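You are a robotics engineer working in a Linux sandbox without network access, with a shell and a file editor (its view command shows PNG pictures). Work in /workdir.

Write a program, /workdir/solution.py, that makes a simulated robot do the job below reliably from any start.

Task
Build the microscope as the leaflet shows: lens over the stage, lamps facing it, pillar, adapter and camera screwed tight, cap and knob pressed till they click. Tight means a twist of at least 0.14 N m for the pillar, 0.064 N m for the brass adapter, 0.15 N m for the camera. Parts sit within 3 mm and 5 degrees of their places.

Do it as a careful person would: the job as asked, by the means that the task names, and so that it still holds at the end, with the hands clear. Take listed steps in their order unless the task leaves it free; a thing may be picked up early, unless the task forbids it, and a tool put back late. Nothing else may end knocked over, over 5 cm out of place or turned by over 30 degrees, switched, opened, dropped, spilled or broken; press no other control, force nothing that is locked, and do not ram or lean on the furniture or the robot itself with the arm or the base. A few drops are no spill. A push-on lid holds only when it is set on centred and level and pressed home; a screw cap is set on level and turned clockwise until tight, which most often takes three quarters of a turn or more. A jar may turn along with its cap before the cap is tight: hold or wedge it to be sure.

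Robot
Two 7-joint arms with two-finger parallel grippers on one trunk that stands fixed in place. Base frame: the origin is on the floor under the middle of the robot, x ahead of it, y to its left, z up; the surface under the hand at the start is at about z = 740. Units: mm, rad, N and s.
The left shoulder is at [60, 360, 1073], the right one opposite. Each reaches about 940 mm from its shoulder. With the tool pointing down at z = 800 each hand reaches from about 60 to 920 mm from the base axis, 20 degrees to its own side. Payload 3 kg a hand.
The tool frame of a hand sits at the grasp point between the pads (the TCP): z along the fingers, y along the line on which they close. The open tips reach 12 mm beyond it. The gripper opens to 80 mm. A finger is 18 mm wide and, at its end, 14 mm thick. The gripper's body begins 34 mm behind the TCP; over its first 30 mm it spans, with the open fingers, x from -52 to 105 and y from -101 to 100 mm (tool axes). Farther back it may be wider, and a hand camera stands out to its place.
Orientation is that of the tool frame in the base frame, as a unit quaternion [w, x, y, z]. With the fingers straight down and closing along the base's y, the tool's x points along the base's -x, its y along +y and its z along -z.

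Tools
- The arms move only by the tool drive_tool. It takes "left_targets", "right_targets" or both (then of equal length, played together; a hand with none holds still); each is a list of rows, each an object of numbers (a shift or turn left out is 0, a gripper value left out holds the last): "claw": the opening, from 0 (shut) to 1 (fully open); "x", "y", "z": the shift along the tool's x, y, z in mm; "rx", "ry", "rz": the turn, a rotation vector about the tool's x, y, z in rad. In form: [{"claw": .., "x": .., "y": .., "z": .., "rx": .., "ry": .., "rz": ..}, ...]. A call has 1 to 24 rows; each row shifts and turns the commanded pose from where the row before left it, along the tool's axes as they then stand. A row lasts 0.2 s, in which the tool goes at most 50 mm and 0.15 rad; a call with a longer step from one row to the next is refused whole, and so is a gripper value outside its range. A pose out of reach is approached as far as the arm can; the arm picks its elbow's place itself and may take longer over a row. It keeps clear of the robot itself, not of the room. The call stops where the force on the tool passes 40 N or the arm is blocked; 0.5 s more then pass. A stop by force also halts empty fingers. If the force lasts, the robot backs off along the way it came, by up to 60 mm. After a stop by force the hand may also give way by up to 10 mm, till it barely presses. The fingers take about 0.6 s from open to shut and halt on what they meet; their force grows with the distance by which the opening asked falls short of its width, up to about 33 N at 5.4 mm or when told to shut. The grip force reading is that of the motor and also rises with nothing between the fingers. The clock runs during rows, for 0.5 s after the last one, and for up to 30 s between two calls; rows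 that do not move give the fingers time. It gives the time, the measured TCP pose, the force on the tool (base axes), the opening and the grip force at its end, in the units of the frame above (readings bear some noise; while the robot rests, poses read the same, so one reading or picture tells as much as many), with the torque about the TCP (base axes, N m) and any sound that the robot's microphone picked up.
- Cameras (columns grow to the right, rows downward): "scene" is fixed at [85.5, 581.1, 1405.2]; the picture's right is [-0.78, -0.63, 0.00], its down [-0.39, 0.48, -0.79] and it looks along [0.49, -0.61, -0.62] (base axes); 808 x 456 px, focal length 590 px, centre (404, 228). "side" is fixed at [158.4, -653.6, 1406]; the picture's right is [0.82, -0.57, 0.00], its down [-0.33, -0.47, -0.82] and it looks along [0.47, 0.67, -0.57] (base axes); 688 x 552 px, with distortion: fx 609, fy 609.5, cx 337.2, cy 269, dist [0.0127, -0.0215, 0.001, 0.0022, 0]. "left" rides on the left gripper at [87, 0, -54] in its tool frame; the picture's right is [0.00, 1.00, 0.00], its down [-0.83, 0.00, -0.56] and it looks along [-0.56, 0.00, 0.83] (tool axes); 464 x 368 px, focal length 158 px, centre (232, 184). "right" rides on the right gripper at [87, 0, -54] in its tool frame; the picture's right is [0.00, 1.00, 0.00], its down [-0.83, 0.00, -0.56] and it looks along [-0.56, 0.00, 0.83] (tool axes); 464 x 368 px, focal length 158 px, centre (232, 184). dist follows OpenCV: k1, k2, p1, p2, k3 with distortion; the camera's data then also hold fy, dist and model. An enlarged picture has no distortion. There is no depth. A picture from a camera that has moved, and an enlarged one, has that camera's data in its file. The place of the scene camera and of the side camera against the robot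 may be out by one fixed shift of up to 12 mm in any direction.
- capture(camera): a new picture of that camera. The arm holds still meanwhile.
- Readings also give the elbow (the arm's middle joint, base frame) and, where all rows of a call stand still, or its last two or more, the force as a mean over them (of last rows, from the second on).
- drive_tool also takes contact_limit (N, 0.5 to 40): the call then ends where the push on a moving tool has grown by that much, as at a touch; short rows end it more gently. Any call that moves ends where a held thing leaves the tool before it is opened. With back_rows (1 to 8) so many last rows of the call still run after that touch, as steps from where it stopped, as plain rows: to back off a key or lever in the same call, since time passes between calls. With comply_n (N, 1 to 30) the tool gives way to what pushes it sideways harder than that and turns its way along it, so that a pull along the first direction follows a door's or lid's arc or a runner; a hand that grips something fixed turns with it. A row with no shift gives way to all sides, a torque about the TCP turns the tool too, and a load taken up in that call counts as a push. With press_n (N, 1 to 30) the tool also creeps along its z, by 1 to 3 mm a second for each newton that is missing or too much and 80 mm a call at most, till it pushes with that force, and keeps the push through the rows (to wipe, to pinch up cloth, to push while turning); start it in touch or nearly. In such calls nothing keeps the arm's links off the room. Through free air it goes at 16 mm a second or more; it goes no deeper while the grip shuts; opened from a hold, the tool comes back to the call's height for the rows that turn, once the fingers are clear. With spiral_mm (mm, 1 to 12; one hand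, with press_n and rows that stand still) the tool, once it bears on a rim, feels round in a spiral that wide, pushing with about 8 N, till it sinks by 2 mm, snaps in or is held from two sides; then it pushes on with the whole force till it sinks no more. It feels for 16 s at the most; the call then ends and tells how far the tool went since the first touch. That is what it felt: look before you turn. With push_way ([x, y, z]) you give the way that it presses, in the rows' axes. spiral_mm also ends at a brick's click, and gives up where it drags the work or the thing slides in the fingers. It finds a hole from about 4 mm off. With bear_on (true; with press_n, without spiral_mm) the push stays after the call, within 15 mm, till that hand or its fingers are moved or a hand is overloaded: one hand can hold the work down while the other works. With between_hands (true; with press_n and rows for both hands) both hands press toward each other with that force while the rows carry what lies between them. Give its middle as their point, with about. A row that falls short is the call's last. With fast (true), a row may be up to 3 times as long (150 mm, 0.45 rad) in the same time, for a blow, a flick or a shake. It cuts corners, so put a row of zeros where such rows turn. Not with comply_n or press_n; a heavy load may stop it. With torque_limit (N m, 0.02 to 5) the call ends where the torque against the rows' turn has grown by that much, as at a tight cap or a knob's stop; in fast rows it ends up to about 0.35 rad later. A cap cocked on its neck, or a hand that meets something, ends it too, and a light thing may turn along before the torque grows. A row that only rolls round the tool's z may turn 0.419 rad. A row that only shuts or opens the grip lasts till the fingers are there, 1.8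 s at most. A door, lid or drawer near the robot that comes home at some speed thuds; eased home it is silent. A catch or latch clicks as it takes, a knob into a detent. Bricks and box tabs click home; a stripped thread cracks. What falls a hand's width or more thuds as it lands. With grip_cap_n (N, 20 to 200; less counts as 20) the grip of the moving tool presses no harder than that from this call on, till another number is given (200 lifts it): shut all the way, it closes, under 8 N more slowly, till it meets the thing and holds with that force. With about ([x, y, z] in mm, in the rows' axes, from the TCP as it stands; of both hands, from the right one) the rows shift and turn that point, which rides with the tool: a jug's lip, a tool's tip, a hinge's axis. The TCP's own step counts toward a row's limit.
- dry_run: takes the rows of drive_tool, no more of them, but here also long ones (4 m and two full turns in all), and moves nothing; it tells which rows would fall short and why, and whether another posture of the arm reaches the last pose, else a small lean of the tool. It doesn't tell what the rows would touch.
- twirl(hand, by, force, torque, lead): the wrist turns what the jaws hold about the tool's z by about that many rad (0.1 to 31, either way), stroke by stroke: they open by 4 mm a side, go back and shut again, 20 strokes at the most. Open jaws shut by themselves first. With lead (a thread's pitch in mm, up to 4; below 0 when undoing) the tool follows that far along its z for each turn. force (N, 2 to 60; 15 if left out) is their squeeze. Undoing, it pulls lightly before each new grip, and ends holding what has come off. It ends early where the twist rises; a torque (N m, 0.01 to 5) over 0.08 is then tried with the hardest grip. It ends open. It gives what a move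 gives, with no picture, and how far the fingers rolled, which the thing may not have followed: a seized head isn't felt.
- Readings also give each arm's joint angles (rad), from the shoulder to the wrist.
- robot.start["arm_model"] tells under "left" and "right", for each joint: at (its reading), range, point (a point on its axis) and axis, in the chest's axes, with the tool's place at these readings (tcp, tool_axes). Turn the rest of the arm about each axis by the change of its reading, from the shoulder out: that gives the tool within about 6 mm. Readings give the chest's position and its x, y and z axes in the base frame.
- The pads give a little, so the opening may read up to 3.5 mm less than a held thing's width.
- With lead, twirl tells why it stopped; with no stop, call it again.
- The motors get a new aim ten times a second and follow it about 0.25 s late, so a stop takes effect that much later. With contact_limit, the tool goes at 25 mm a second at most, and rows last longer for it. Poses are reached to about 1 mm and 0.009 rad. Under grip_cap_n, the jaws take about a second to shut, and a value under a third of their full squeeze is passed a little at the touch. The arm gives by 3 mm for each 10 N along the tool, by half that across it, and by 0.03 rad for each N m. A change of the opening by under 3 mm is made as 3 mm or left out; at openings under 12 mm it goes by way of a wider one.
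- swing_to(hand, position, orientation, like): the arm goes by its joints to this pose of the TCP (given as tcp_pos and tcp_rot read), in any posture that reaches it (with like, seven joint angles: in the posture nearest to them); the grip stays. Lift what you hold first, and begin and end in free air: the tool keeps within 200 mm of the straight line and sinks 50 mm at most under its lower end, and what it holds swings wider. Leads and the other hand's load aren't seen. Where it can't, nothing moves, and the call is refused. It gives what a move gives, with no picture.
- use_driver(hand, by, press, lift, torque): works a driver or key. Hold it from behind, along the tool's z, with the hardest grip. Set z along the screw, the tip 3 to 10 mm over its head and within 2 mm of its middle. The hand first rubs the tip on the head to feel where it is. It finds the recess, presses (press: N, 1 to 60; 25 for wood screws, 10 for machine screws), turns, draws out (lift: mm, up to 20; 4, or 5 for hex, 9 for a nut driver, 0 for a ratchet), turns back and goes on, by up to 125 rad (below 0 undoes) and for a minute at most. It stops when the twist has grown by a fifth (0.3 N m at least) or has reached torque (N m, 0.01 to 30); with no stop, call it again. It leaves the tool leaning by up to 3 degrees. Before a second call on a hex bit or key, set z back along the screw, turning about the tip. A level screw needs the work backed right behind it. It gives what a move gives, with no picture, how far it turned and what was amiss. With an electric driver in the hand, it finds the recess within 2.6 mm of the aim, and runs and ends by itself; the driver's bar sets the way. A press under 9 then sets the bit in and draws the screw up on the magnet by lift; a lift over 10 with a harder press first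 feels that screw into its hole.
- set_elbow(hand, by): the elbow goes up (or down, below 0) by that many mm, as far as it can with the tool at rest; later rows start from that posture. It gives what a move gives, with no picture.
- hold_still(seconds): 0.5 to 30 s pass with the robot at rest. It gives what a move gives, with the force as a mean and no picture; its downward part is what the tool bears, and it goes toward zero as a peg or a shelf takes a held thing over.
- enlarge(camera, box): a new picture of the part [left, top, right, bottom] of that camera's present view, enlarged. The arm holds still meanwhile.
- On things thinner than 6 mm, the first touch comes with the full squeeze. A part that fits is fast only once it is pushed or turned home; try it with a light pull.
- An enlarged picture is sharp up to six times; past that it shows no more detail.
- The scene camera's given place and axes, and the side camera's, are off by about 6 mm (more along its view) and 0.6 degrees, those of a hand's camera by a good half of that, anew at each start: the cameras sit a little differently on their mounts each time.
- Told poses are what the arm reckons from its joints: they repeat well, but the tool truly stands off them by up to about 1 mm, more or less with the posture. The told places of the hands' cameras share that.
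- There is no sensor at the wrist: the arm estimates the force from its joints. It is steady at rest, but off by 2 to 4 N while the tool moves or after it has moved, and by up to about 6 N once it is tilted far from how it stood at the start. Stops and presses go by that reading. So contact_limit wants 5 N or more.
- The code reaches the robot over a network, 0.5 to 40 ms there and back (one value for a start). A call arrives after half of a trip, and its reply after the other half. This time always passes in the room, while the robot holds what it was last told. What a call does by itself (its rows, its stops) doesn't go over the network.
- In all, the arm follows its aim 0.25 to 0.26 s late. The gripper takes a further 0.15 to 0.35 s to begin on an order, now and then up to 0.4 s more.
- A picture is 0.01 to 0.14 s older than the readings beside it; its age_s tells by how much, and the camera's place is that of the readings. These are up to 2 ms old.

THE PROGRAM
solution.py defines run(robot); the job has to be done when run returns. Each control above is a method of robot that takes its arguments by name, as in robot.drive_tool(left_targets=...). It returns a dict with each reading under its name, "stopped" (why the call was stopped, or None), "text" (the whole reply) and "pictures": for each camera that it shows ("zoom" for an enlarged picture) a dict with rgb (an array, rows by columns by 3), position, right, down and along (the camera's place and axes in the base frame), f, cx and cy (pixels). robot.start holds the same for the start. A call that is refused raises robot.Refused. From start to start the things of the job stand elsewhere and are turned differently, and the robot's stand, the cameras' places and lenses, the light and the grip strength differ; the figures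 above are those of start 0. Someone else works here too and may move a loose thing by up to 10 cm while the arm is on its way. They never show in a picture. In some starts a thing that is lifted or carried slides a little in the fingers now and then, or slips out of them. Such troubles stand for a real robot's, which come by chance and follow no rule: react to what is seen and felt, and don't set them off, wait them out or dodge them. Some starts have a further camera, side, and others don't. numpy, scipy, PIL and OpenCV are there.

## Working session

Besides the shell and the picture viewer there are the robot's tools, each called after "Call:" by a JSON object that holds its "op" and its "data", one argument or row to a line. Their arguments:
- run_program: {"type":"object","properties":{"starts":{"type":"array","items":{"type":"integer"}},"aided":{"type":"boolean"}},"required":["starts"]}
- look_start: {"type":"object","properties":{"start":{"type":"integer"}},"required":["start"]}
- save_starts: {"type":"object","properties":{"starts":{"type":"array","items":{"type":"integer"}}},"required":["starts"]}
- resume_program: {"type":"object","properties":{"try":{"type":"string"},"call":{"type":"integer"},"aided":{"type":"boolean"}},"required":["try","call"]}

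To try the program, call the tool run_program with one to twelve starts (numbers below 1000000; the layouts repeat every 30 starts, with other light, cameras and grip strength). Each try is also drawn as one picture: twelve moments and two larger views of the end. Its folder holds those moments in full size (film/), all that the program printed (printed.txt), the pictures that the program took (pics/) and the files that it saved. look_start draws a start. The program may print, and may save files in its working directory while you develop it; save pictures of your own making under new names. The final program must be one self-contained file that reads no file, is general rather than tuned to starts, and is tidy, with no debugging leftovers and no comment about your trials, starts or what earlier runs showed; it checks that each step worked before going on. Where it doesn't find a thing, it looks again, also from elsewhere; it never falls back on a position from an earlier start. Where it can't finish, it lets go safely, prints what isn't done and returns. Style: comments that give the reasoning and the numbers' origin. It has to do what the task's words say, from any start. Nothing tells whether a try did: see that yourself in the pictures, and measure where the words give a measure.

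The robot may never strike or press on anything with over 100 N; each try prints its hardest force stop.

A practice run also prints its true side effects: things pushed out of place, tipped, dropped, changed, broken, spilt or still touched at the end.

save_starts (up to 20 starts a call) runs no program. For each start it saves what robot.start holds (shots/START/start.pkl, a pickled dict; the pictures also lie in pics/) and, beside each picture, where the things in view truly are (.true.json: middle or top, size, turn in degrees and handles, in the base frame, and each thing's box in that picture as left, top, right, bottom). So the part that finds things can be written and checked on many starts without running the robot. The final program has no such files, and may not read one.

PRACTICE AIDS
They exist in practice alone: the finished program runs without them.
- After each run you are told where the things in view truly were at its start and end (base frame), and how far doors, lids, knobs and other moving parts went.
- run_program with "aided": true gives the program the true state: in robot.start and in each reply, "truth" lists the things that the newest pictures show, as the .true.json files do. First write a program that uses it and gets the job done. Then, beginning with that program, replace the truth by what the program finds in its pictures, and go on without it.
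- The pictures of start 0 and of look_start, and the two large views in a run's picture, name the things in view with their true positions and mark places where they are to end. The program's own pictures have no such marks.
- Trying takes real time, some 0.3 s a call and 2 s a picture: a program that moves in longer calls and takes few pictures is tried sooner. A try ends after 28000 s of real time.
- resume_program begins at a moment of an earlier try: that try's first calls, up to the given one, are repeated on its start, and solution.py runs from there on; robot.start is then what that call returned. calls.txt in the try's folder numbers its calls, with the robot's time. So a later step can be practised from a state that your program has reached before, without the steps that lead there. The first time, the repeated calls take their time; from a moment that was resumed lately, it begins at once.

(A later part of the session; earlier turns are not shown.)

```bash
cd /workdir; cat src/k_*.py src/l_*.py src/m_*.py
```

```text
# ----------------------------------------------------------------------------
# Taking, putting down and handing over
# ----------------------------------------------------------------------------

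TOUCH = 8.0  # N; the force reading is off by up to 4 N while the arm moves


def glance(bench, hand, part, shift, twist):
    """Measure anew, from where the hand stands, a part that may be off by that much. Gives whether it was there."""
    hand.rig.rest()
    view, before = snap(hand, apply(part.pose, part.model.shell), 20), part.pose
    share, _ = fit_edges(part, [view], bench.scenery(), np.repeat([shift, twist], 3), (2 * shift + 1, 2, *FINE))
    if share < 0.8 * SURE:
        part.pose = before
    return share >= 0.8 * SURE


def take(bench, part, dock):
    """Close the fingers on the part, after a last look: it may have been moved while the arm was on its way."""
    hand, giver = dock.hand, dock.hand.other
    part.pose = dock.at
    if giver.held is part:
        giver.hold = inverse(giver.pose) @ part.pose
    hand.back_off()
    hand.grip(dock.opening)
    hand.travel(*dock.empty)
    if not glance(bench, hand, part, 1.2, min(0.02, 0.6 / part.model.radius)):
        raise Trouble(f"the {part.name} is not where it was")
    at = part.pose
    tool = at @ dock.grip.tool
    hand.move(shifted(dock.empty[0], (tool - dock.at @ dock.grip.tool)[:3, 3]))
    hand.move(tool, contact_limit=TOUCH)
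    if pose_gap(hand.pose, tool)[0] > 3:
        raise Trouble(f"the fingers met something on their way to the {part.name}")
    # The closing pads draw the part to their middle.
    hold = inverse(hand.pose) @ at
    hold[1, 3] -= apply(hold, dock.grip.tool[:3, 3])[1]
    hand.grip(0)
    if not -4.5 < hand.width - dock.grip.width < 2:  # the pads give by up to 3.5 mm
        hand.grip(dock.opening)
        raise Trouble(f"the fingers closed on something other than the {part.name}")
    hand.held, hand.hold, hand.dock, giver.held = part, hold, dock, None


def lift(hand):
    hand.move(shifted(hand.aim, 10 * Z), step=5)
    hand.move(shifted(hand.aim, (hand.dock.loaded[0][2, 3] - hand.aim[2, 3]) * Z), step=25)


def check_hold(bench, hand, views):
    """Measure how the part lies in the fingers, in which it may have slid."""
    part, expected = hand.held, hand.held.pose
    spread = np.repeat([2, min(0.06, 2.5 / part.model.radius)], 3)
    if fit_edges(part, views, bench.scenery(), spread, (4, 2.5, *FINE))[0] < SURE + 0.1:
        slid = [part.model.changed(expected, 3 * spread * hand.rig.random.normal(size=6)) for _ in range(20)]
        if bench.best_fit(part, [expected, part.pose] + slid, views, spread) < 0.8 * SURE:
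            part.pose = expected
    hand.hold = inverse(hand.pose) @ part.pose


def let_go(hand, opening):
    """Open and draw back. The arm is eased first, or its spring would kick the part."""
    hand.move(hand.pose, linger=1)
    hand.held = None
    hand.grip(opening)
    hand.back_off(-hand.aim[:3, 2])


def put_down(bench, hand, dock):
    """Stand the held part where the dock says, feeling for the ground."""
    part = hand.held
    hand.travel(*dock.loaded)
    hand.rig.rest()
    check_hold(bench, hand, [snap(hand, apply(part.pose, part.model.shell), 20)])
    tool = dock.at @ inverse(hand.hold)
    hand.move(shifted(tool, 10 * Z), step=25)
    hand.move(shifted(tool, -3 * Z), step=2, contact_limit=0.75 * TOUCH)
    let_go(hand, dock.opening)


def free_spots(bench, part):
    """Upright poses on the bare board with a finger's room all round, near and roomy ones first."""
    model, things, found = part.model, bench.rig.known(but=[part]), []
    radius = np.linalg.norm((model.shell - model.middle)[:, :2], axis=1).max()
    rim, base = circle(16), model.middle * [1, 1, 0]
    for x, y in itertools.product(np.arange(-110, 141, 25), np.arange(-275, 276, 25)):
        middle = apply(bench.board.pose, (x, y, BOARD_TOP))
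        if np.abs(bench.floor(middle + rim * (radius + 5)) - middle[2]).max() < 1:
            probes = [np.vstack([middle + rim * r + 7 * Z for r in np.linspace(0, radius + room, 6)]) for room in (12, 40)]
            clear = [min(thing.distance(probe, 10).min() for thing in things) > 6 for probe in probes]
            if clear[0]:
                found.append((np.linalg.norm(middle - part.middle) + 120 * (not clear[1]), pose(middle - base)))
    return [at for _, at in sorted(found, key=lambda entry: entry[0])]


def spun(model, at):
    """The pose turned about the upright through the part's middle, every 30 degrees."""
    return [model.changed(at, np.r_[np.zeros(5), yaw * DEG]) for yaw in range(0, 360, 30)]


def fits_beside(grip, other):
    """Whether two hands can hold a part with these grips, and open."""
    shapes = [hand_shape(round(g.width + 10)) for g in (grip, other)]
    between = inverse(grip.tool) @ other.tool
    return all((model.distance(apply(t, points)) - wanted).min() > 3
               for (model, _, _), (_, points, wanted), t in zip(shapes, shapes[::-1], (between, inverse(between))))


def find_meeting(bench, giver, part, grip, other):
    """Docks for both hands at a part in the air. The tools form a V, low over the board in case the part falls."""
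    taker, things = giver.other, bench.rig.known(but=[part])
    across = unit(grip.tool[:3, 2] - other.tool[:3, 2])
    down = unit(grip.tool[:3, 2] + other.tool[:3, 2] - 0.01 * np.cross(across, np.cross(across, grip.tool[:3, 0])))
    level = (np.column_stack([giver.sign * X, -giver.sign * Y, -Z]) @ np.array([np.cross(across, down), across, down]))
    options = np.array(list(itertools.product((-70, 10), (-200, -100, 0, 100), (130, 190, 250, 310),
                                              (0, -0.3, 0.3), (0, -0.5, -1.0, 0.4), (0, -0.4, 0.4))))
    places = apply(bench.board.pose, options[:, :3])
    costs = options[:, 2] / 150 + np.abs(places[:, 1]) / 200 + np.abs(options[:, 3:]).sum(1) * 0.6
    found = []
    for i in np.argsort(costs)[:500]:
        rotation = turn(options[i, 3:]) @ level
        at = pose(places[i] - rotation @ part.model.middle, rotation)
        if min(giver.room([at @ g.tool], things, g.width + 14, (part.model, inverse(g.tool)))[0]
               for g in (grip, other)) < FREE_AIR + 3:
            continue
        for posture in giver.arm.solve([at @ grip.tool])[0][:1]:
            taking = find_dock(taker, part, at, other, False, giver.body(at @ grip.tool, posture, grip.width))
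            giving = taking and find_dock(giver, part, at, grip, False,
                                          taker.body(at @ other.tool, taking.posture, other.width))
            if giving:
                found.append((costs[i] + giver.arm.strain(giving.posture) + taker.arm.strain(taking.posture), giving, taking))
        if len(found) == 6:
            break
    return min(found, key=lambda entry: entry[0])[1:] if found else None


def hand_over(bench, giving, taking):
    giver, part = giving.hand, giving.hand.held
    giver.travel(giving.at @ giving.grip.tool, giving.posture)
    giver.rig.rest()
    check_hold(bench, giver, [snap(giver, apply(part.pose, part.model.shell), 20)])
    # If the part has slid, the giver makes up for that.
    giver.move(giving.at @ inverse(giver.hold))
    take(bench, part, taking)
    giver.grip(giving.opening)
    giver.move(shifted(giver.aim, (giving.empty[0] - giving.at @ giving.grip.tool)[:3, 3]), step=20)
    giver.park()
# ----------------------------------------------------------------------------
# The leaflet's steps
# ----------------------------------------------------------------------------

HOVER = 14.0  # how far over its mate a part is held while both are measured
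GIVE = 0.4    # mm by which arm, pads and microscope give for each newton of push
STROKE_STEP = 10 * DEG


class Step:
    """A part and its seat in the frame of its mate. Entry is the height over the seat at which the two first meet.

    Click is the force that presses the part home. A thread is (length, turns, push, twist): the part is turned with
    that push till the twist has grown by that much."""

    def __init__(self, part, mate, seat, entry, click=None, thread=None):
        self.part, self.mate, self.offset, self.entry, self.click, self.thread = part, mate, seat, entry, click, thread

    @property
    def seat(self):
        return self.mate.pose @ self.offset

    @property
    def free(self):
        """Whether the part may sit at any yaw."""
        return self.part.model.round or bool(self.thread)

    def places(self, grip):
        """Options for docks at the seat. The sleeve is led down as far as the hand has room, and slides the rest."""
        heights = (0, 10, 20, 30) if self.part.model is SLEEVE else (0,)
        return [(self.seat @ pose(height * Z, turn(Z * yaw * DEG)), grip, height / 20)
                for yaw in (range(0, 360, 15) if self.free else [0]) for height in heights]

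    def misfit(self):
        """How the part lies to its seat: off the axis, above it, and the angle."""
        model, seat = self.part.model, self.seat
        off = min((inverse(seat) @ twin for twin in twins(model, self.part.pose)), key=lambda t: -t[2, 2])
        angle = angle_between(off[:3, 2], Z) if self.free or model is FOCUS_ARM else pose_gap(np.eye(4), off)[1]
        return math.hypot(off[0, 3], off[1, 3]), off[2, 3], angle

    def engaged(self):
        """Whether the part is on its mate, if perhaps not home."""
        aside, above, angle = self.misfit()
        return aside < 3 and -3 < above < min(self.entry - 2, 30) and angle < 8 * DEG


def leaflet_steps(bench):
    """Seats were measured on the built microscope; thread lengths and turns by screwing the parts on.

    The lens turns in its ring unless it is pushed down, by 0.011 N m for each newton: 27 N hold it against
    0.3 N m, twice what the camera needs, and beyond that it slips, which spares the threads."""
    foot, part = bench.foot, {p.name: p for p in bench.parts}
    lamps = sorted((p for p in bench.parts if p.model is LAMP), key=lambda p: 0 if p.pose is None else -p.middle[1])
    pillar = part["pillar"]
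    return [Step(part["disc"], foot, pose(-4.7 * Z), 4.7),
            *[Step(lamp, foot, pose((0, side * SOCKET_Y, 1.5), turn(-side * 90 * DEG * Z)), 13.5)
              for lamp, side in zip(lamps, (1, -1))],
            Step(part["knob"], foot, pose((*SHAFT, 2)), 9, click=18),
            Step(pillar, foot, pose((PILLAR_X, 0, 4)), 11.6, thread=(6, 4, 8, 0.3)),
            Step(part["sleeve"], pillar, np.eye(4), 178),
            Step(part["focus arm"], pillar, pose(70 * Z), 108),
            Step(part["cap"], pillar, pose(170 * Z), 8, click=20),
            Step(part["lens"], part["focus arm"], pose((-PILLAR_X, 0, RING_TOP - 55)), 55),
            Step(part["adapter"], part["lens"], pose(67 * Z), 6, thread=(2, 3, 27, 0.22)),
            Step(part["camera"], part["adapter"], pose(30 * Z), 6, thread=(2, 3, 27, 0.22))]


# ---- Getting a part into the right grip

def fetch(bench, step):
    """Take the part with a grip from which it can be built in: at once if it lies well, else after standing it
    upright on the board, else by passing it to the other hand. Gives the hand that has it."""
    part, model = step.part, step.part.model

    @functools.lru_cache(maxsize=None)
    def builds(hand, grip):
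        return grip.builds and any(find_dock(hand, part, at, grip) for at, _, _ in step.places(grip)
                                   if (at @ grip.tool)[2, 2] < -math.cos(STEEPEST))

    def at_once(hand, at):
        return next(pick_ups(hand, part, at, functools.partial(builds, hand)), None)

    def by_standing(hand):
        spots = (spot for spot in free_spots(bench, part)[:40] if at_once(hand, spot) or at_once(hand.other, spot))
        picks = pick_ups(hand, part, part.pose, lambda grip: abs(grip.tilt) <= 60)
        picks = list({dock.grip: dock for dock in list(itertools.islice(picks, 8))[::-1]}.values())[::-1]
        for spot in itertools.islice(spots, 8 if picks else 0):
            for dock in picks:
                down = next(docks(hand, part, [(at, dock.grip, 0) for at in spun(model, spot)]), None)
                if down:
                    return dock, down

    @functools.lru_cache(maxsize=None)
    def partners(hand, grip):
        spins = [pose(rotation=turn(Z * yaw * DEG)) for yaw in (range(0, 360, 90) if step.free else [0])]
        found = [(spin, own) for own in sorted(grips(model), key=lambda g: g.cost + abs(g.tilt) / 60) for spin in spins
                 if own.builds and fits_beside(grip, Grip(spin @ own.tool, own.width)) and builds(hand.other, own)]
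        return found[:3]

    def by_passing(hand):
        for dock in itertools.islice(pick_ups(hand, part, part.pose, functools.partial(partners, hand)), 6):
            for spin, own in partners(hand, dock.grip):
                meeting = find_meeting(bench, hand, part, dock.grip, Grip(spin @ own.tool, own.width))
                if meeting:
                    meeting[1].at, meeting[1].grip = meeting[1].at @ spin, own
                    return dock, meeting

    def first(way):
        return next(filter(None, map(way, nearer_hands(bench.rig, part.middle))), None)

    def pick_up(dock):
        dock.hand.other.park()
        take(bench, part, dock)
        lift(dock.hand)
        return dock.hand

    for _ in range(3):
        if dock := first(lambda hand: at_once(hand, part.pose)):
            return pick_up(dock)
        if model is not LAMP and (plan := first(by_standing)):  # a lamp would have to balance on its plug
            put_down(bench, pick_up(plan[0]), plan[1])
            locate(bench, part)
        elif plan := first(by_passing):
            hand = pick_up(plan[0])
            hand_over(bench, *plan[1])
            return hand.other
        else:
            break
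    raise Trouble(f"there is no way to take the {part.name}")


# ---- Putting it in

def refit(bench, thing, views):
    """Measure a thing that is in place anew: it may have been pushed a little, and each posture sees it a little off."""
    before = thing.pose
    spread = {FOOT: (1.5, 1.5, 0.6, 5e-4, 5e-4, 0.005), PILLAR: (1, 1, 0.6, 0.002, 0.002, 1e-4)}.get(
        thing.model, (2, 2, 0.8, 0.01, 0.01, 0.03))
    if fit_edges(thing, views, bench.scenery(), spread, (3, 2, *FINE))[0] < 0.8 * SURE:
        thing.pose = before


def seat_near(step, at):
    """The seat, turned to the yaw of the given pose if that is free."""
    seat = step.seat
    return pose(seat[:3, 3], shortest_turn(at[:3, 2], seat[:3, 2]) @ at[:3, :3]) if step.free else seat


def insert(bench, hand, step):
    """Line the held part up over its mate by sight, lower it by feel, and press it home if it clicks."""
    part, rig = step.part, hand.rig
    dock = next(docks(hand, part, step.places(hand.dock.grip)), None)
    if not dock:
        raise Trouble(f"there is no room to put the {part.name} in")
    depth = step.thread[0] if step.thread else (inverse(step.seat) @ dock.at)[2, 3]
    hand.other.park()
    hand.travel(*dock.loaded)
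    over = pose((step.entry + HOVER) * Z)
    hand.move(dock.at @ pose(-depth * Z * (not step.thread)) @ over @ inverse(hand.hold))
    if step.thread:  # begin with a long stroke, so that the thread has caught before the fingers open
        hand.follow(arc(hand, part.pose, turning_room(hand, part, dock.at, dock.posture, dock.opening)[1]))
    for _ in range(3):
        for _ in range(3):
            rig.rest()
            joint = apply(step.seat, circle(8) * 15 + step.entry * Z)
            views = [snap(hand, np.vstack([joint, apply(part.pose, circle(8) * 15)]), 28)]
            views += [snap(hand, apply(part.pose, part.model.shell), 20)] * (part.model.radius > 30) and \
                [snap(hand, apply(part.pose, part.model.shell), 20)]
            check_hold(bench, hand, views)
            refit(bench, step.mate, views)
            seat = seat_near(step, part.pose)
            error, _ = pose_gap(part.pose, seat @ over)
            hand.move(seat @ over @ inverse(hand.hold))
            if error < 3:
                break
        if lower(hand, step, seat, depth):
            return dock
        hand.move(shifted(hand.aim, seat[:3, 2] * (over[2, 3] - (inverse(seat) @ part.pose)[2, 3])), step=10)
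    raise Trouble(f"the {part.name} does not go in")


def lower(hand, step, seat, depth):
    """Lower the part till it is that high over its seat; where it bears on a rim, feel for the hole."""
    rig, axis, clicks = hand.rig, seat[:3, 2], hand.rig.clicks

    def above():
        return (inverse(seat) @ step.part.pose)[2, 3] - depth

    for tries in range(3):
        drop = (inverse(seat) @ hand.aim @ hand.hold)[2, 3] - depth
        hand.move(shifted(hand.aim, -axis * (drop + (2.5 if depth < 8 else 0))), step=4, contact_limit=TOUCH)
        if (rig.clicks > clicks if step.click else above() < 2) or tries == 2:
            break
        hand.drive([{}] * 3, hand.aim, press_n=(step.click or TOUCH) + 5 * tries, spiral_mm=4,
                   push_way=(-axis @ hand.aim[:3, :3]).tolist())
        if step.click and rig.clicks > clicks:
            break
    return rig.clicks > clicks if step.click else above() < 2


# ---- Screwing

def arc(hand, frame, angle, advance=0.0):
    """The tool's path as it turns about a frame's z (anticlockwise) and sinks along it."""
    count = max(1, math.ceil(abs(angle) / ROW_TURN))
    return [frame @ pose(-Z * advance * share, turn(Z * angle * share)) @ inverse(frame) @ hand.aim
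            for share in np.arange(1, count + 1) / count]


def turning_room(hand, part, at, posture, opening):
    """How far the hand can turn about the part's axis, clockwise (below 0) and back; half a turn in all at most."""
    things, ends = hand.rig.known(but=[part]), []
    for way in (-1, 1):
        angles, q = way * STROKE_STEP * np.arange(1, 19), posture
        tools = [at @ pose(rotation=turn(Z * angle)) @ hand.dock.grip.tool for angle in angles]
        room = np.minimum(*[hand.room(tools, things, width) for width in (opening, hand.dock.grip.width)])
        ends.append(0.0)
        for angle, tool, gap in zip(angles, tools, room):
            q = hand.arm.follow(q, [tool]) if gap > 3 else None
            if q is None or hand.arm_room(q, things)[0] < 5 or not hand.arm.low[6] + 0.1 < q[0, 6] < hand.arm.high[6] - 0.1:
                break
            q, ends[-1] = q[0], angle
    excess = max(0, ends[1] - ends[0] - math.pi) / 2
    return ends[0] + excess, ends[1] - excess


def push(hand, axis, force):
    """Press along the axis by position. Press_n would leave the robot's aim at a depth that it doesn't tell."""
    hand.move(hand.aim, linger=2)
    unloaded = hand.read("mean force") @ axis
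    for _ in range(4):
        missing = force - (hand.read("mean force") @ axis - unloaded)
        if missing < 3:
            break
        hand.move(shifted(hand.aim, -axis * GIVE * min(missing, 18)), linger=3)


def screw(hand, step):
    """Turn the part on, stroke by stroke, till two strokes in a row stop at once against the twist."""
    part, grip = step.part, hand.dock.grip
    length, turns, force, twist = step.thread
    square = not part.model.round  # the camera: its corners need the full opening, and the pads need its faces
    opening = FULL_OPENING if square else grip.width + 10
    frame = seat_near(step, part.pose)
    axis, pitch = frame[:3, 2], length / turns / (2 * math.pi)
    left = np.clip((part.pose - frame)[:3, 3] @ axis, 0, length) / pitch
    frame[:3, 3] = part.pose[:3, 3]
    low, high = turning_room(hand, part, frame, hand.posture, opening)
    if high - low < (90 if square else 30) * DEG:
        raise Trouble(f"there is no room to turn the {part.name}")
    yaw, turned, stops = 0.0, 0.0, 0
    while True:
        firm = stops or turned > left - 1.0
        start, height = hand.pose, hand.aim[:3, 3] @ axis
        if firm:
            push(hand, axis, force)
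        else:
            hand.move(shifted(hand.aim, -axis * GIVE * 5))
        advance = pitch * np.clip(left - turned, 0, yaw - low)
        stop = hand.follow(arc(hand, frame, low - yaw, advance), torque_limit=twist)
        done = -wrap(heading(frame[:3, :2].T @ hand.pose[:3, 0]) - heading(frame[:3, :2].T @ start[:3, 0]) + 2) + 2
        stops = stops + 1 if stop and firm and (done < 20 * DEG or not stops) else int(bool(stop))
        sunk = pitch * np.clip(left - turned, 0, done)
        yaw, turned, frame = yaw - done, turned + done, shifted(frame, -axis * sunk)
        hand.move(shifted(hand.pose, axis * (height - sunk - hand.pose[:3, 3] @ axis)), linger=1)
        if stops >= 3 or turned > (turns + 2) * 2 * math.pi:
            break
        if yaw - low < 25 * DEG:
            back = (high - yaw + 0.05) // (math.pi / 2) * math.pi / 2 if square else high - yaw
            hand.held = None
            hand.grip(opening)
            hand.follow(arc(hand, frame, back))
            yaw += back
            hand.move(frame @ pose(rotation=turn(Z * yaw)) @ grip.tool)
            hand.grip(0)
            hand.held, hand.hold = part, inverse(grip.tool)
    if stops < 3:
        raise Trouble(f"the {part.name} does not come tight")
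# ----------------------------------------------------------------------------
# The job
# ----------------------------------------------------------------------------

def inspect(bench, step):
    """Look at the part on its mate from two sides. The task allows 3 mm and 5 degrees."""
    part, hand = step.part, nearer_hands(bench.rig, step.part.middle)[0]
    hand = min(bench.rig.hands, key=lambda h: np.linalg.norm(h.pose[:3, 3] - part.middle))
    views = close_ups(hand, part, 30)
    spread = np.repeat([2.5, min(0.08, 2.5 / part.model.radius)], 3)
    share = bench.best_fit(part, [part.pose, seat_near(step, part.pose)], views, spread)
    refit(bench, step.mate, views)
    aside, above, angle = step.misfit()
    print(f"{part.name}: {aside:.1f} mm aside, {above:.1f} mm above, {angle / DEG:.1f} degrees off its seat ({share:.2f})")
    if share < SURE or aside > 2.5 or abs(above) > 1.7 or angle > 4.5 * DEG:
        raise Trouble(f"the {part.name} is not in its place")


def build_in(bench, step):
    part = step.part
    locate(bench, part)
    if step.engaged():
        hand = regrip(bench, step)
        dock = hand.dock
    else:
        hand = fetch(bench, step)
        dock = insert(bench, hand, step)
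    if step.thread:
        screw(hand, step)
    let_go(hand, dock.opening)
    part.pose = seat_near(step, part.pose)
    inspect(bench, step)
    part.margin = 1.0
    bench.fixed.append(part)


def recover(bench):
    for hand in bench.rig.hands:
        if hand.held:
            let_go(hand, hand.dock.opening)


def run(robot):
    rig = Rig(robot)
    bench = Bench(rig)
    explore(bench, 0)
    for step in leaflet_steps(bench):
        build_in(bench, step)
```

```bash
cd /workdir; cat dev/plan.py dev/data.py dev/rec.py dev/load.py dev/ll.sh dev/mont.py; cat solution.py; cat /tmp/t6.py
```

```text
"""offline: plan every fetch for the collected starts"""
exec(open('/workdir/dev/data.py').read())
import os
def world(d):
    f='/tmp/world_%s.pkl'%d[-2:]; rig,V,T,B=bench(d)
    if not os.path.exists(f):
        vs=[v for v in V if v.tag[0] in('leaflet','survey')]; B.assign(B.parts,vs,B.area(PART_AREA))
        for p in B.parts:
            c=[v for v in V if v.tag[0]==TN.get(p.name,p.name) and np.linalg.norm(p.middle-v.tag[1])<35]; old=p.pose
            if c and B.pinpoint(p,c)<SURE: p.pose=old
        pickle.dump([p.pose for p in B.parts],open(f,'wb'))
    for p,a in zip(B.parts,pickle.load(open(f,'rb'))): p.pose=a; p.margin=2.0
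    return rig,B
def desc(k): t=k.at@k.grip.tool; return '%s tilt%d z%.0f lean%.0f yaw%.0f o%.0f c%.1f'%(k.hand.side[0],k.grip.tilt,k.grip.tool[2,3],np.degrees(angle_between(t[:3,2],-Z)),np.degrees(heading(t[:3,1]))-90,k.opening-k.grip.width,k.cost)
def plan_all(rig,B,name,brief=True):
    global take,lift,put_down,locate,hand_over
    out=[]
    def take(b,p,k): out.append('take '+desc(k)); p.pose=k.at; k.hand.dock=k
    def lift(h): pass
    def put_down(b,h,k): out.append('DOWN '+desc(k)+' at %s'%(inverse(B.board.pose)@k.at)[:2,3].round()); cur[0].pose=k.at
    def locate(b,p): pass
    def hand_over(b,g,t): out.append('PASS '+desc(g)+' > '+desc(t)+' at %s'%g.at[:3,3].round()); t.hand.dock=t
    Hand.park=lambda s:None; cur=[0]
    for st in leaflet_steps(B):
        out.clear(); cur[0]=p=st.part; t0=time.time(); t=np.degrees(angle_between(p.pose[:3,2],Z))
        try:
            h=fetch(B,st); k=next(docks(h,p,st.places(h.dock.grip))); out.append('put '+desc(k)+' h%.0f'%(inverse(st.seat)@k.at)[2,3])
            if st.thread: out.append('span %s'%np.degrees(turning_room(h,p,k.at,k.posture,80 if p.model is CAMERA else k.grip.width+10)).round())
            p.pose=seat_near(st,k.at)
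        except Trouble as e: out.append('FAIL '+str(e)); p.pose=st.seat
        if p.model is PILLAR: p.pose=st.seat
        p.margin=1.0
        if not brief or len(out)>2+bool(st.thread) or 'FAIL' in out[-1] or time.time()-t0>8: print(name,p.name[:6],'t%.0f %.1fs'%(t,time.time()-t0),' | '.join(out),flush=True)
if __name__=='__main__':
    for d in DS:
        if d[-2:] in sys.argv[2:]: plan_all(*world(d),d[-2:],sys.argv[1]=='b')
def why(hand,part,at,grip,lift=True):
    tool=at@grip.tool; things=hand.rig.known(but=[part]); o=min(80,grip.width+8)
    r={t.name:hand.room([tool],[t],o)[0] for t in things}; n=min(r,key=r.get)
    if r[n]<LEAST_ROOM: return 'room %s %.1f'%(n,r[n])
    r={t.name:hand.room([tool],[t],grip.width)[0] for t in things}; n=min(r,key=r.get)
    if r[n]<LEAST_ROOM: return 'shut %s %.1f'%(n,r[n])
    qs=hand.arm.solve([tool])[0]
    if not qs: return 'ik'
    r={t.name:hand.arm_room(qs[:1],[t])[0] for t in things}; n=min(r,key=r.get)
    if r[n]<0: return 'arm %s %.0f'%(n,r[n])
    wp=things+[Thing('',part.model,at)]
    if not(hand.way_out(tool,qs[0],-tool[:3,2],wp,o) or hand.way_out(tool,qs[0],Z,wp,o)): return 'empty'
    if not hand.way_out(tool,qs[0],Z,things,grip.width,(part.model,inverse(grip.tool))): return 'loaded'
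    return 'ok'
def whys(hand,part,sel):
    import collections
    return dict(collections.Counter(' '.join(why(hand,part,t,g).split()[:2]) for t in twins(part.model,part.pose) for g in grips(part.model) if sel(g) and (t@g.tool)[2,2]<-math.cos(STEEPEST)))
"""load a collection run"""
import sys; sys.path.insert(0,'/workdir/dev'); exec(open('/workdir/dev/load.py').read())
from rec import *
from mont import mont
def dataset(d):
    C=calls(d); rig=Rig(Fake(C[0][2])); tags,T=pickle.load(open(d+'/tags.pkl','rb')); tg={t[0]:t[1:] for t in tags}; out=[]; n=0
    for name,args,r in C[1:]:
        if 'refused' in r: continue
        n+=1; rig.reading.update(r)
        if n in tg:
            h=rig.hands[args['camera']=='right']; v=View(list(pics(r)['pictures'].values())[0],h); v.tag=tg[n]; v.truth=r.get('truth',[]); out.append(v)
    return rig,out,T
def overlay(v,things,scenery=(),gamma=0.7,col=(255,0,255),im=None):
    if im is None: im=np.ascontiguousarray((255*(v.rgb/255.)**gamma).astype('u1'))
    for t in things:
        P=v.edges_near(t,list(scenery),1)[0]
        for q in v.project(P)[0]: cv2.circle(im,(int(q[0]*16),int(q[1]*16)),12,col,-1,cv2.LINE_AA,4)
    return im
DS=sorted(glob.glob('/workdir/runs/025*')+glob.glob('/workdir/runs/026*'))
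def truefoot(T):
    f=[t for t in T if t['name']=='microscope foot'][0]; return pose([f['centre'][0]-28,f['centre'][1],764])
NAMES={'stage disc':DISC,'dimmer knob':KNOB,'pillar':PILLAR,'height sleeve':SLEEVE,'focus arm':FOCUS_ARM,'pillar cap':CAP,'zoom lens':LENS,'brass adapter':ADAPTER,'camera':CAMERA,'lamp':LAMP}
def calibrated(d):
    rig,V,T=dataset(d); foot=Thing('foot',FOOT,truefoot(T)); fit_edges(foot,[v for v in V if v.tag[0]=='foot'],[],(10,10,10,.01,.01,.1),(14,10,7,5,3,2,1.5,1.2,1),True)
    return rig,V,T,foot

TN={'disc':'stage disc','knob':'dimmer knob','sleeve':'height sleeve','cap':'pillar cap','lens':'zoom lens','adapter':'brass adapter'}
def bench(d):
    rig,V,T=dataset(d); B=Bench(rig); B.foot.pose=truefoot(T)
    fit_edges(B.foot,[v for v in V if v.tag[0]=='foot'],[],(10,10,10,.01,.01,.1),(14,10,7,5,3,2,1.5,1.2,1),True); B.board.pose=B.table.pose=B.foot.pose
    lf=[t for t in T if t['name']=='microscope leaflet'][0]; a=(lf['yaw']+90)*DEG; B.leaflet.pose=pose([*lf['centre'][:2],740],turn(Z*a))@pose([-96.5,0,0])
    return rig,V,T,B
"""recording proxy and replay (development only)"""
import pickle,cv2,numpy as np,time
class Rec:
    def __init__(s,robot,quiet=False):
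        s.r=robot; s.start=robot.start; s.Refused=robot.Refused; s.f=open('calls.pkl','wb'); s.n=0; s.put('start',{},robot.start); s.logf=open('log.txt','w'); s.t=0; s.cpu=time.process_time()
    def put(s,name,args,rep):
        r=dict(rep)
        if 'pictures' in r:
            keep=r['pictures'] if name in('enlarge','capture','start') else {}
            r['pictures']={k:{**v,'rgb':cv2.imencode('.png',v['rgb'])[1]} for k,v in keep.items()}
        pickle.dump((name,args,r),s.f); s.f.flush()
    def log(s,*a): print('[%d t%.0f]'%(s.n,s.t),*a,file=s.logf,flush=True)
    def __getattr__(s,name):
        def f(**k):
            try: rep=getattr(s.r,name)(**k)
            except s.Refused as x:
                s.put(name,k,{'refused':str(x)}); s.log('REFUSED',name,str(x)[:200]); raise
            s.n+=1; s.t=rep.get('time',s.t); s.put(name,k,rep); return rep
        return f
def calls(d):
    out=[]
    with open(d+'/calls.pkl','rb') as f:
        while True:
            try: c=pickle.load(f)
            except EOFError: break
            out.append(c)
    return out
def pics(r):
    for p in r.get('pictures',{}).values():
        if p['rgb'].ndim<3: p['rgb']=cv2.imdecode(p['rgb'],1)
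    return r
class Fake:
    class Refused(Exception): pass
    def __init__(s,start): s.start=pics(start)
import glob,sys,time,pickle
for _f in sorted(glob.glob('/workdir/src/*.py')): exec(compile(open(_f).read(),_f,'exec'))
np.set_printoptions(precision=2,suppress=True,linewidth=200)
d=$(ls -d /workdir/runs/* | tail -1); echo $d; cat $d/log.txt | sed -e 's/left_mean force: \[[^]]*\] | right_mean force: \[[^]]*\]//' -e "s/'//g" -e 's/; the commanded pose is now the measured one/ CM/' -e 's/\.0\([],]\)/\1/g'; tail -1 $d/calls.txt
import sys,pickle,numpy as np,cv2
from PIL import Image
def load(f):
    if f.endswith('.pkl'): return pickle.load(open(f,'rb'))['pic']['rgb']
    return np.array(Image.open(f).convert('RGB'))
def mont(ims,cols,out,gamma=1,scale=1,labels=None):
    H=max(i.shape[0] for i in ims);W=max(i.shape[1] for i in ims); rows=(len(ims)+cols-1)//cols
    M=np.zeros((rows*H,cols*W,3),np.uint8)
    for k,i in enumerate(ims):
        i=np.ascontiguousarray((255*(i/255.)**gamma).astype(np.uint8))
        if labels: cv2.putText(i,labels[k],(4,16),0,0.5,(255,255,0),1)
        M[(k//cols)*H:(k//cols)*H+i.shape[0],(k%cols)*W:(k%cols)*W+i.shape[1]]=i
    if scale!=1: M=cv2.resize(M,None,fx=scale,fy=scale,interpolation=cv2.INTER_AREA if scale<1 else cv2.INTER_CUBIC)
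    Image.fromarray(M).save(out)
if __name__=='__main__':
    cols=int(sys.argv[1]); g=float(sys.argv[2]); sc=float(sys.argv[3]); fs=sys.argv[4:]
    mont([load(f) for f in fs],cols,'/workdir/pics/a.png',g,sc,[f.split('/')[-1][:-4] for f in fs])
def rect(pic,o,a,b,ra,rb,res,grid=10,gamma=0.7):
    """resample a picture on the plane o+u*a+v*b, with a grid"""
    u=np.arange(ra[0],ra[1],res); v=np.arange(rb[1],rb[0],-res)
    P=np.array(o,float)+u[None,:,None]*np.array(a,float)+v[:,None,None]*np.array(b,float)-pic['position']
    z=P@pic['along']; x=pic['cx']+pic['f']*(P@pic['right'])/z-0.5; y=pic['cy']+pic['f']*(P@pic['down'])/z-0.5
    im=cv2.remap(pic['rgb'],x.astype('f4'),y.astype('f4'),cv2.INTER_CUBIC)
    im=(255*(im/255.)**gamma).astype('u1'); ov=im.copy()
    for g in range(int(np.ceil(ra[0]/grid))*grid,int(ra[1]),grid):
        c=int(round((g-ra[0])/res)); cv2.line(ov,(c,0),(c,im.shape[0]),(255,0,0) if g==0 else (255,255,0),1)
    for g in range(int(np.ceil(rb[0]/grid))*grid,int(rb[1]),grid):
        c=int(round((rb[1]-g)/res)); cv2.line(ov,(0,c),(im.shape[1],c),(255,0,0) if g==0 else (255,255,0),1)
    im=cv2.addWeighted(im,0.65,ov,0.35,0)
    for g in range(int(np.ceil(ra[0]/grid/2))*grid*2,int(ra[1]),grid*2): cv2.putText(im,str(g),(int((g-ra[0])/res)-8,10),0,0.35,(255,0,255),1)
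    for g in range(int(np.ceil(rb[0]/grid/2))*grid*2,int(rb[1]),grid*2): cv2.putText(im,str(g),(0,int((rb[1]-g)/res)+3),0,0.35,(255,0,255),1)
    return im
import sys; sys.path.insert(0,'/workdir/dev')
exec(open('/workdir/dev/load.py').read())
from rec import Rec
import traceback
def run(robot):
    R=Rec(robot); rig=Rig(R); log=R.log
    try: collect(R,rig,log)
    except Exception: log(traceback.format_exc())
def collect(R,rig,log):
    fog=Thing('fog',Model([Box((250,700),(-1000,1000),(600,935),MAT),Box((700,1200),(-1000,1000),(600,1015),MAT)]),np.eye(4)); rig.things.append(fog)
    T={}
    def note():
        for t in rig.reading.get('truth',[]): T[t['name'],tuple(t.get('centre',[]))]=t
    note(); tags=[]
    for h,sg in zip(rig.hands,(1,-1)):
        look_from(h,np.array([580,sg*60,750.]),-sg*0.5,0,520); rig.call('capture',camera=h.side); note(); tags.append((R.n,'over')); 
        if sg==1: h.park()
    f=[t for t in T.values() if t['name']=='microscope foot'][0]; F=pose([f['centre'][0]-28,f['centre'][1],764])
    foot=Thing('foot',FOOT,F); rig.things+=[foot,Thing('board',WORK_BOARD,F),Thing('table',TABLE,F)]
    fog.model=Model([Box((-200,215),(-1000,1000),(-100,165),MAT),Box((0,100),(-330,330),(0,300),MAT,frame=pose((185,0,-24),turn(Y*27*DEG)))]); fog.pose=F
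    for h,sg in ((rig.hands[1],-1),(rig.hands[0],1)):
        h.other.park()
        for yaw,tilt,d in ((40,0,340),(0,25,400),(0,-30,320),(-45,10,340),(-95,0,340)):
            look_from(h,foot.middle,sg*yaw*DEG,tilt*DEG,d); snap(h,apply(F,FOOT.shell),15); tags.append((R.n,'foot')); note()
            if tilt==25: snap(h,apply(F,[[x,y,z] for x,z in((200,-24),(380,240)) for y in(-310,310)]),0); tags.append((R.n,'leaflet')); note()
        for yaw,cells in ((-45,((-70,90),(-70,270),(145,270),(145,90))),(25,((145,90),(145,270),(-70,270),(-70,90)))):
            for x,y in cells:
                c=apply(F,[x,sg*y,-10]); look_from(h,c,sg*yaw*DEG,-8*DEG,340)
                snap(h,c+np.array([[a,b,0] for a in(-110,110) for b in(-100,100)]),0); tags.append((R.n,'survey')); note()
    rig.things.remove(fog)
    lf=[t for t in T.values() if t['name']=='microscope leaflet'][0]; log(lf)
    a=(lf['yaw']+90)*DEG; rig.things.append(Thing('leaflet',LEAFLET,pose([*lf['centre'][:2],740],turn(Z*a))@pose([-96.5,0,0]),margin=10))
    parts=[]; seen=set()
    for t in T.values():
        if t['name'] in('stage disc','dimmer knob','pillar','height sleeve','focus arm','pillar cap','zoom lens','brass adapter','camera','lamp'):
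            if any(np.linalg.norm(np.array(t['centre'])-p.middle)<5 for p in parts): continue
            s=np.array(t['size'])/2
            if t['tilt']>45: s=np.array([s.max(),s.max(),s[0]])
            p=Thing(t['name'],Model([Box((-s[0],s[0]),(-s[1],s[1]),(-s[2],s[2]),LIGHT)]),pose(t['centre'],turn(Z*t['yaw']*DEG))); parts.append(p)
    rig.things+=parts
    for h,sg in ((rig.hands[0],1),(rig.hands[1],-1)):
        h.other.park()
        for p in sorted(parts,key=lambda p:p.middle[0]):
            if (p.middle[1]-F[1,3]*0.5)*sg>0:
                vs=[]
                for k in range(2):
                    vs.append(close_up(h,p,vs)); tags.append((R.n,p.name,p.middle.tolist()))
    pickle.dump((tags,list(T.values())),open('tags.pkl','wb')); log('done cpu',time.process_time()-R.cpu)
__name__='x'; exec(open('dev/plan.py').read())
rig,B=world([d for d in DS if d.endswith('44')][0]); P={p.name:p for p in B.parts}; l,r=rig.hands
print('arm',whys(l,P['focus arm'],lambda g:g.builds)); p=P['focus arm']
for g in grips(p.model):
    if g.builds: print(why(l,p,p.pose,g),g.tool[2,3],np.degrees(heading((p.pose@g.tool)[:3,1]))-90)
print('cap',whys(r,P['cap'],lambda g:g.builds),P['cap'].pose[:3,2])
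for p in B.parts:
    if p.model is LAMP: print(p.pose[:3,:].round(1),whys(r,p,lambda g:g.tool[2,3]<35))
```

View /workdir/start0/pics/000_scene.png

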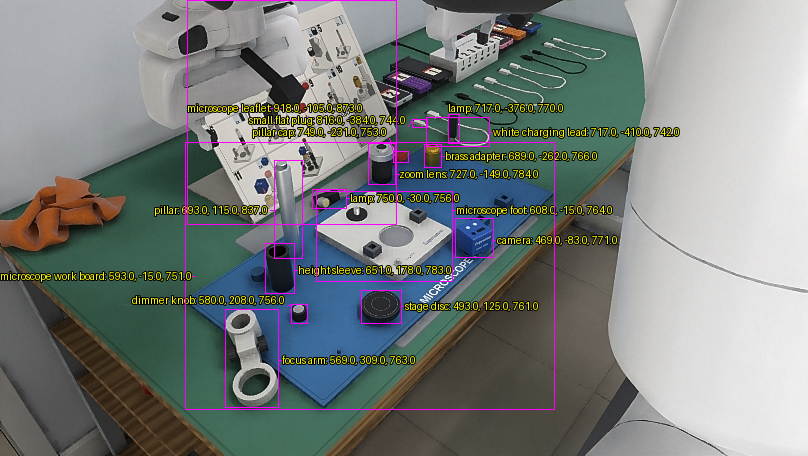

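```bash
cd /workdir; export OMP_NUM_THREADS=1; (timeout 550 python3 dev/plan.py b 31 34 37 38 39 46 > /tmp/p1.txt 2>&1 &) ; timeout 550 python3 dev/plan.py b 52 54 56 57 59 > /tmp/p2.txt 2>&1; sleep 20; cat /tmp/p1.txt /tmp/p2.txt | cut -c1-330
```

```text
37 lamp t90 22.6s FAIL there is no way to take the lamp
37 lamp t91 21.7s take r tilt90 z23 lean8 yaw-102 o14 c0.6 | PASS r tilt90 z23 lean45 yaw-270 o14 c1.0 > l tilt0 z55 lean45 yaw0 o14 c1.0 at [647. -37. 872.] | put l tilt0 z55 lean0 yaw-90 o14 c0.0 h0
37 lens t95 16.0s take r tilt-150 z13 lean56 yaw-132 o14 c2.8 | PASS r tilt-150 z13 lean77 yaw-90 o14 c0.1 > l tilt0 z70 lean77 yaw-90 o14 c0.1 at [564. -51. 885.] | put l tilt0 z70 lean0 yaw0 o14 c0.0 h0
37 adapte t18 4.0s take r tilt15 z21 lean3 yaw1 o14 c0.0 | DOWN r tilt15 z21 lean15 yaw0 o14 c0.0 at [ 140. -250.] | take r tilt0 z24 lean0 yaw0 o14 c0.0 | put r tilt0 z24 lean0 yaw0 o14 c0.0 h0 | span [-60.  60.]
38 lamp t90 57.9s take r tilt-105 z21 lean15 yaw53 o14 c0.0 | PASS r tilt-105 z21 lean67 yaw-112 o14 c2.8 > l tilt-45 z57 lean33 yaw-167 o14 c0.2 at [524.  18. 873.] | put l tilt-45 z57 lean45 yaw-90 o14 c0.0 h0
38 lamp t90 3.1s take r tilt90 z23 lean0 yaw-3 o14 c0.0 | PASS r tilt90 z23 lean49 yaw-270 o14 c0.8 > l tilt0 z55 lean49 yaw21 o14 c1.7 at [539.  14. 871.] | put l tilt0 z55 lean0 yaw-90 o14 c0.0 h0
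38 lens t83 16.7s take r tilt90 z22 lean7 yaw3 o14 c0.0 | PASS r tilt90 z22 lean45 yaw90 o14 c0.1 > l tilt0 z70 lean45 yaw90 o14 c0.1 at [460.   9. 868.] | put l tilt0 z70 lean0 yaw-0 o14 c0.0 h0
38 adapte t180 3.0s take r tilt180 z-2 lean0 yaw6 o14 c0.1 | PASS r tilt180 z-2 lean107 yaw90 o14 c0.1 > l tilt0 z24 lean73 yaw-180 o14 c0.7 at [540. -82. 949.] | put l tilt0 z24 lean0 yaw-0 o14 c0.0 h0 | span [-60.  60.]
31 lamp t99 20.8s take r tilt-105 z21 lean9 yaw-37 o14 c0.0 | PASS r tilt-105 z21 lean67 yaw-112 o14 c2.8 > l tilt-45 z57 lean33 yaw-167 o14 c0.1 at [523. -32. 873.] | put l tilt-45 z57 lean45 yaw-90 o14 c0.0 h0
31 lamp t90 8.4s take r tilt90 z23 lean2 yaw15 o14 c0.8 | PASS r tilt90 z23 lean49 yaw-270 o14 c0.8 > l tilt0 z55 lean49 yaw21 o14 c1.2 at [537. -36. 871.] | put l tilt0 z55 lean0 yaw-90 o14 c0.0 h0
31 lens t65 19.5s take r tilt75 z41 lean10 yaw-0 o14 c0.0 | PASS r tilt75 z41 lean38 yaw90 o14 c2.7 > l tilt0 z70 lean38 yaw-90 o14 c0.4 at [458. -37. 865.] | put l tilt0 z70 lean0 yaw-0 o14 c0.0 h0
34 lamp t90 22.5s FAIL there is no way to take the lamp
34 lamp t90 8.1s take r tilt90 z23 lean1 yaw-83 o14 c0.7 | PASS r tilt90 z23 lean28 yaw-270 o14 c0.5 > l tilt0 z55 lean62 yaw0 o14 c2.0 at [467. -41. 879.] | put l tilt0 z55 lean0 yaw-90 o14 c0.0 h0
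34 lens t85 7.1s take r tilt90 z40 lean5 yaw3 o14 c0.0 | PASS r tilt90 z40 lean45 yaw90 o14 c1.4 > l tilt0 z70 lean45 yaw90 o14 c0.3 at [460. -40. 867.] | put l tilt0 z70 lean0 yaw0 o14 c0.0 h0
39 lamp t89 3.4s take l tilt90 z23 lean1 yaw-32 o14 c0.0 | PASS l tilt90 z23 lean53 yaw-114 o14 c0.9 > r tilt0 z55 lean45 yaw-222 o14 c1.7 at [503.   9. 876.] | put r tilt0 z55 lean0 yaw-270 o14 c0.0 h0
52 lamp t90 33.3s take r tilt-105 z20 lean15 yaw9 o8 c2.2 | PASS r tilt-105 z20 lean67 yaw-112 o14 c2.8 > l tilt-45 z57 lean33 yaw-167 o14 c0.1 at [524. -32. 873.] | put l tilt-45 z57 lean45 yaw-90 o14 c0.0 h0
52 lens t84 22.9s FAIL there is no way to take the lens
52 camera t17 12.2s FAIL there is no way to take the camera
54 lamp t90 7.5s take r tilt-105 z21 lean15 yaw15 o14 c0.6 | PASS r tilt-105 z21 lean67 yaw-112 o14 c2.8 > l tilt-45 z57 lean33 yaw-167 o14 c0.1 at [544.  18. 873.] | put l tilt-45 z57 lean45 yaw-90 o14 c0.2 h0
54 lamp t90 55.8s take r tilt-105 z21 lean15 yaw-1 o14 c0.0 | PASS r tilt-105 z21 lean67 yaw-112 o14 c2.8 > l tilt-45 z57 lean33 yaw-167 o14 c0.1 at [624. -82. 873.] | put l tilt-45 z57 lean45 yaw-270 o14 c0.1 h0
54 knob t90 3.3s take l tilt-15 z16 lean75 yaw1 o14 c0.2 | DOWN l tilt-15 z16 lean15 yaw-60 o14 c0.0 at [-10. 150.] | take l tilt0 z16 lean0 yaw-30 o14 c0.0 | put l tilt0 z16 lean0 yaw-195 o14 c0.0 h0
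54 camera t88 3.6s take r tilt105 z16 lean17 yaw17 o14 c0.0 | PASS r tilt105 z16 lean43 yaw-265 o14 c0.1 > l tilt0 z37 lean74 yaw-230 o8 c3.5 at [565.  14. 888.] | put l tilt0 z37 lean0 yaw0 o14 c0.0 h0 | span [-145.   35.]
56 lamp t90 22.3s FAIL there is no way to take the lamp
56 lamp t105 1.0s take r tilt-105 z22 lean2 yaw5 o14 c0.2 | PASS r tilt-105 z22 lean67 yaw-112 o14 c2.8 > l tilt-45 z57 lean33 yaw-167 o14 c0.1 at [575.  18. 873.] | put l tilt-45 z57 lean45 yaw90 o14 c0.1 h0
56 knob t91 7.6s take l tilt45 z16 lean46 yaw-260 o14 c0.1 | DOWN l tilt45 z16 lean45 yaw-30 o14 c0.8 at [-110.  275.] | take l tilt0 z16 lean0 yaw-30 o14 c0.2 | put l tilt0 z16 lean0 yaw-195 o14 c0.0 h0
57 lamp t72 23.1s take r tilt-120 z18 lean48 yaw-178 o14 c2.7 | PASS r tilt-120 z18 lean64 yaw-90 o14 c0.1 > l tilt0 z60 lean64 yaw-220 o14 c1.2 at [574. -41. 884.] | put l tilt0 z60 lean0 yaw-90 o14 c0.0 h0
57 focus  t0 1.5s take l tilt0 z13 lean0 yaw-59 o14 c0.0 | DOWN l tilt0 z13 lean0 yaw-0 o14 c0.0 at [-34. 225.] | take l tilt0 z13 lean0 yaw-180 o14 c0.0 | put l tilt0 z13 lean0 yaw-0 o14 c0.0 h0
57 adapte t90 22.6s take l tilt-60 z22 lean30 yaw3 o14 c0.6 | DOWN l tilt-60 z22 lean60 yaw-180 o14 c0.1 at [-110. -275.] | take r tilt0 z24 lean0 yaw-0 o14 c0.0 | put r tilt0 z24 lean0 yaw-0 o14 c0.0 h0 | span [-60.  60.]
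59 lamp t90 2.9s take r tilt90 z23 lean1 yaw4 o14 c0.0 | PASS r tilt90 z23 lean49 yaw-270 o14 c0.8 > l tilt0 z55 lean49 yaw-159 o14 c1.8 at [588. -86. 871.] | put l tilt0 z55 lean0 yaw-90 o14 c0.0 h0
59 lens t62 13.6s take l tilt75 z23 lean13 yaw-4 o14 c0.0 | PASS l tilt75 z23 lean20 yaw-90 o14 c0.0 > r tilt0 z70 lean55 yaw-90 o14 c0.1 at [509. -35. 873.] | put r tilt0 z70 lean0 yaw0 o14 c0.0 h0
```

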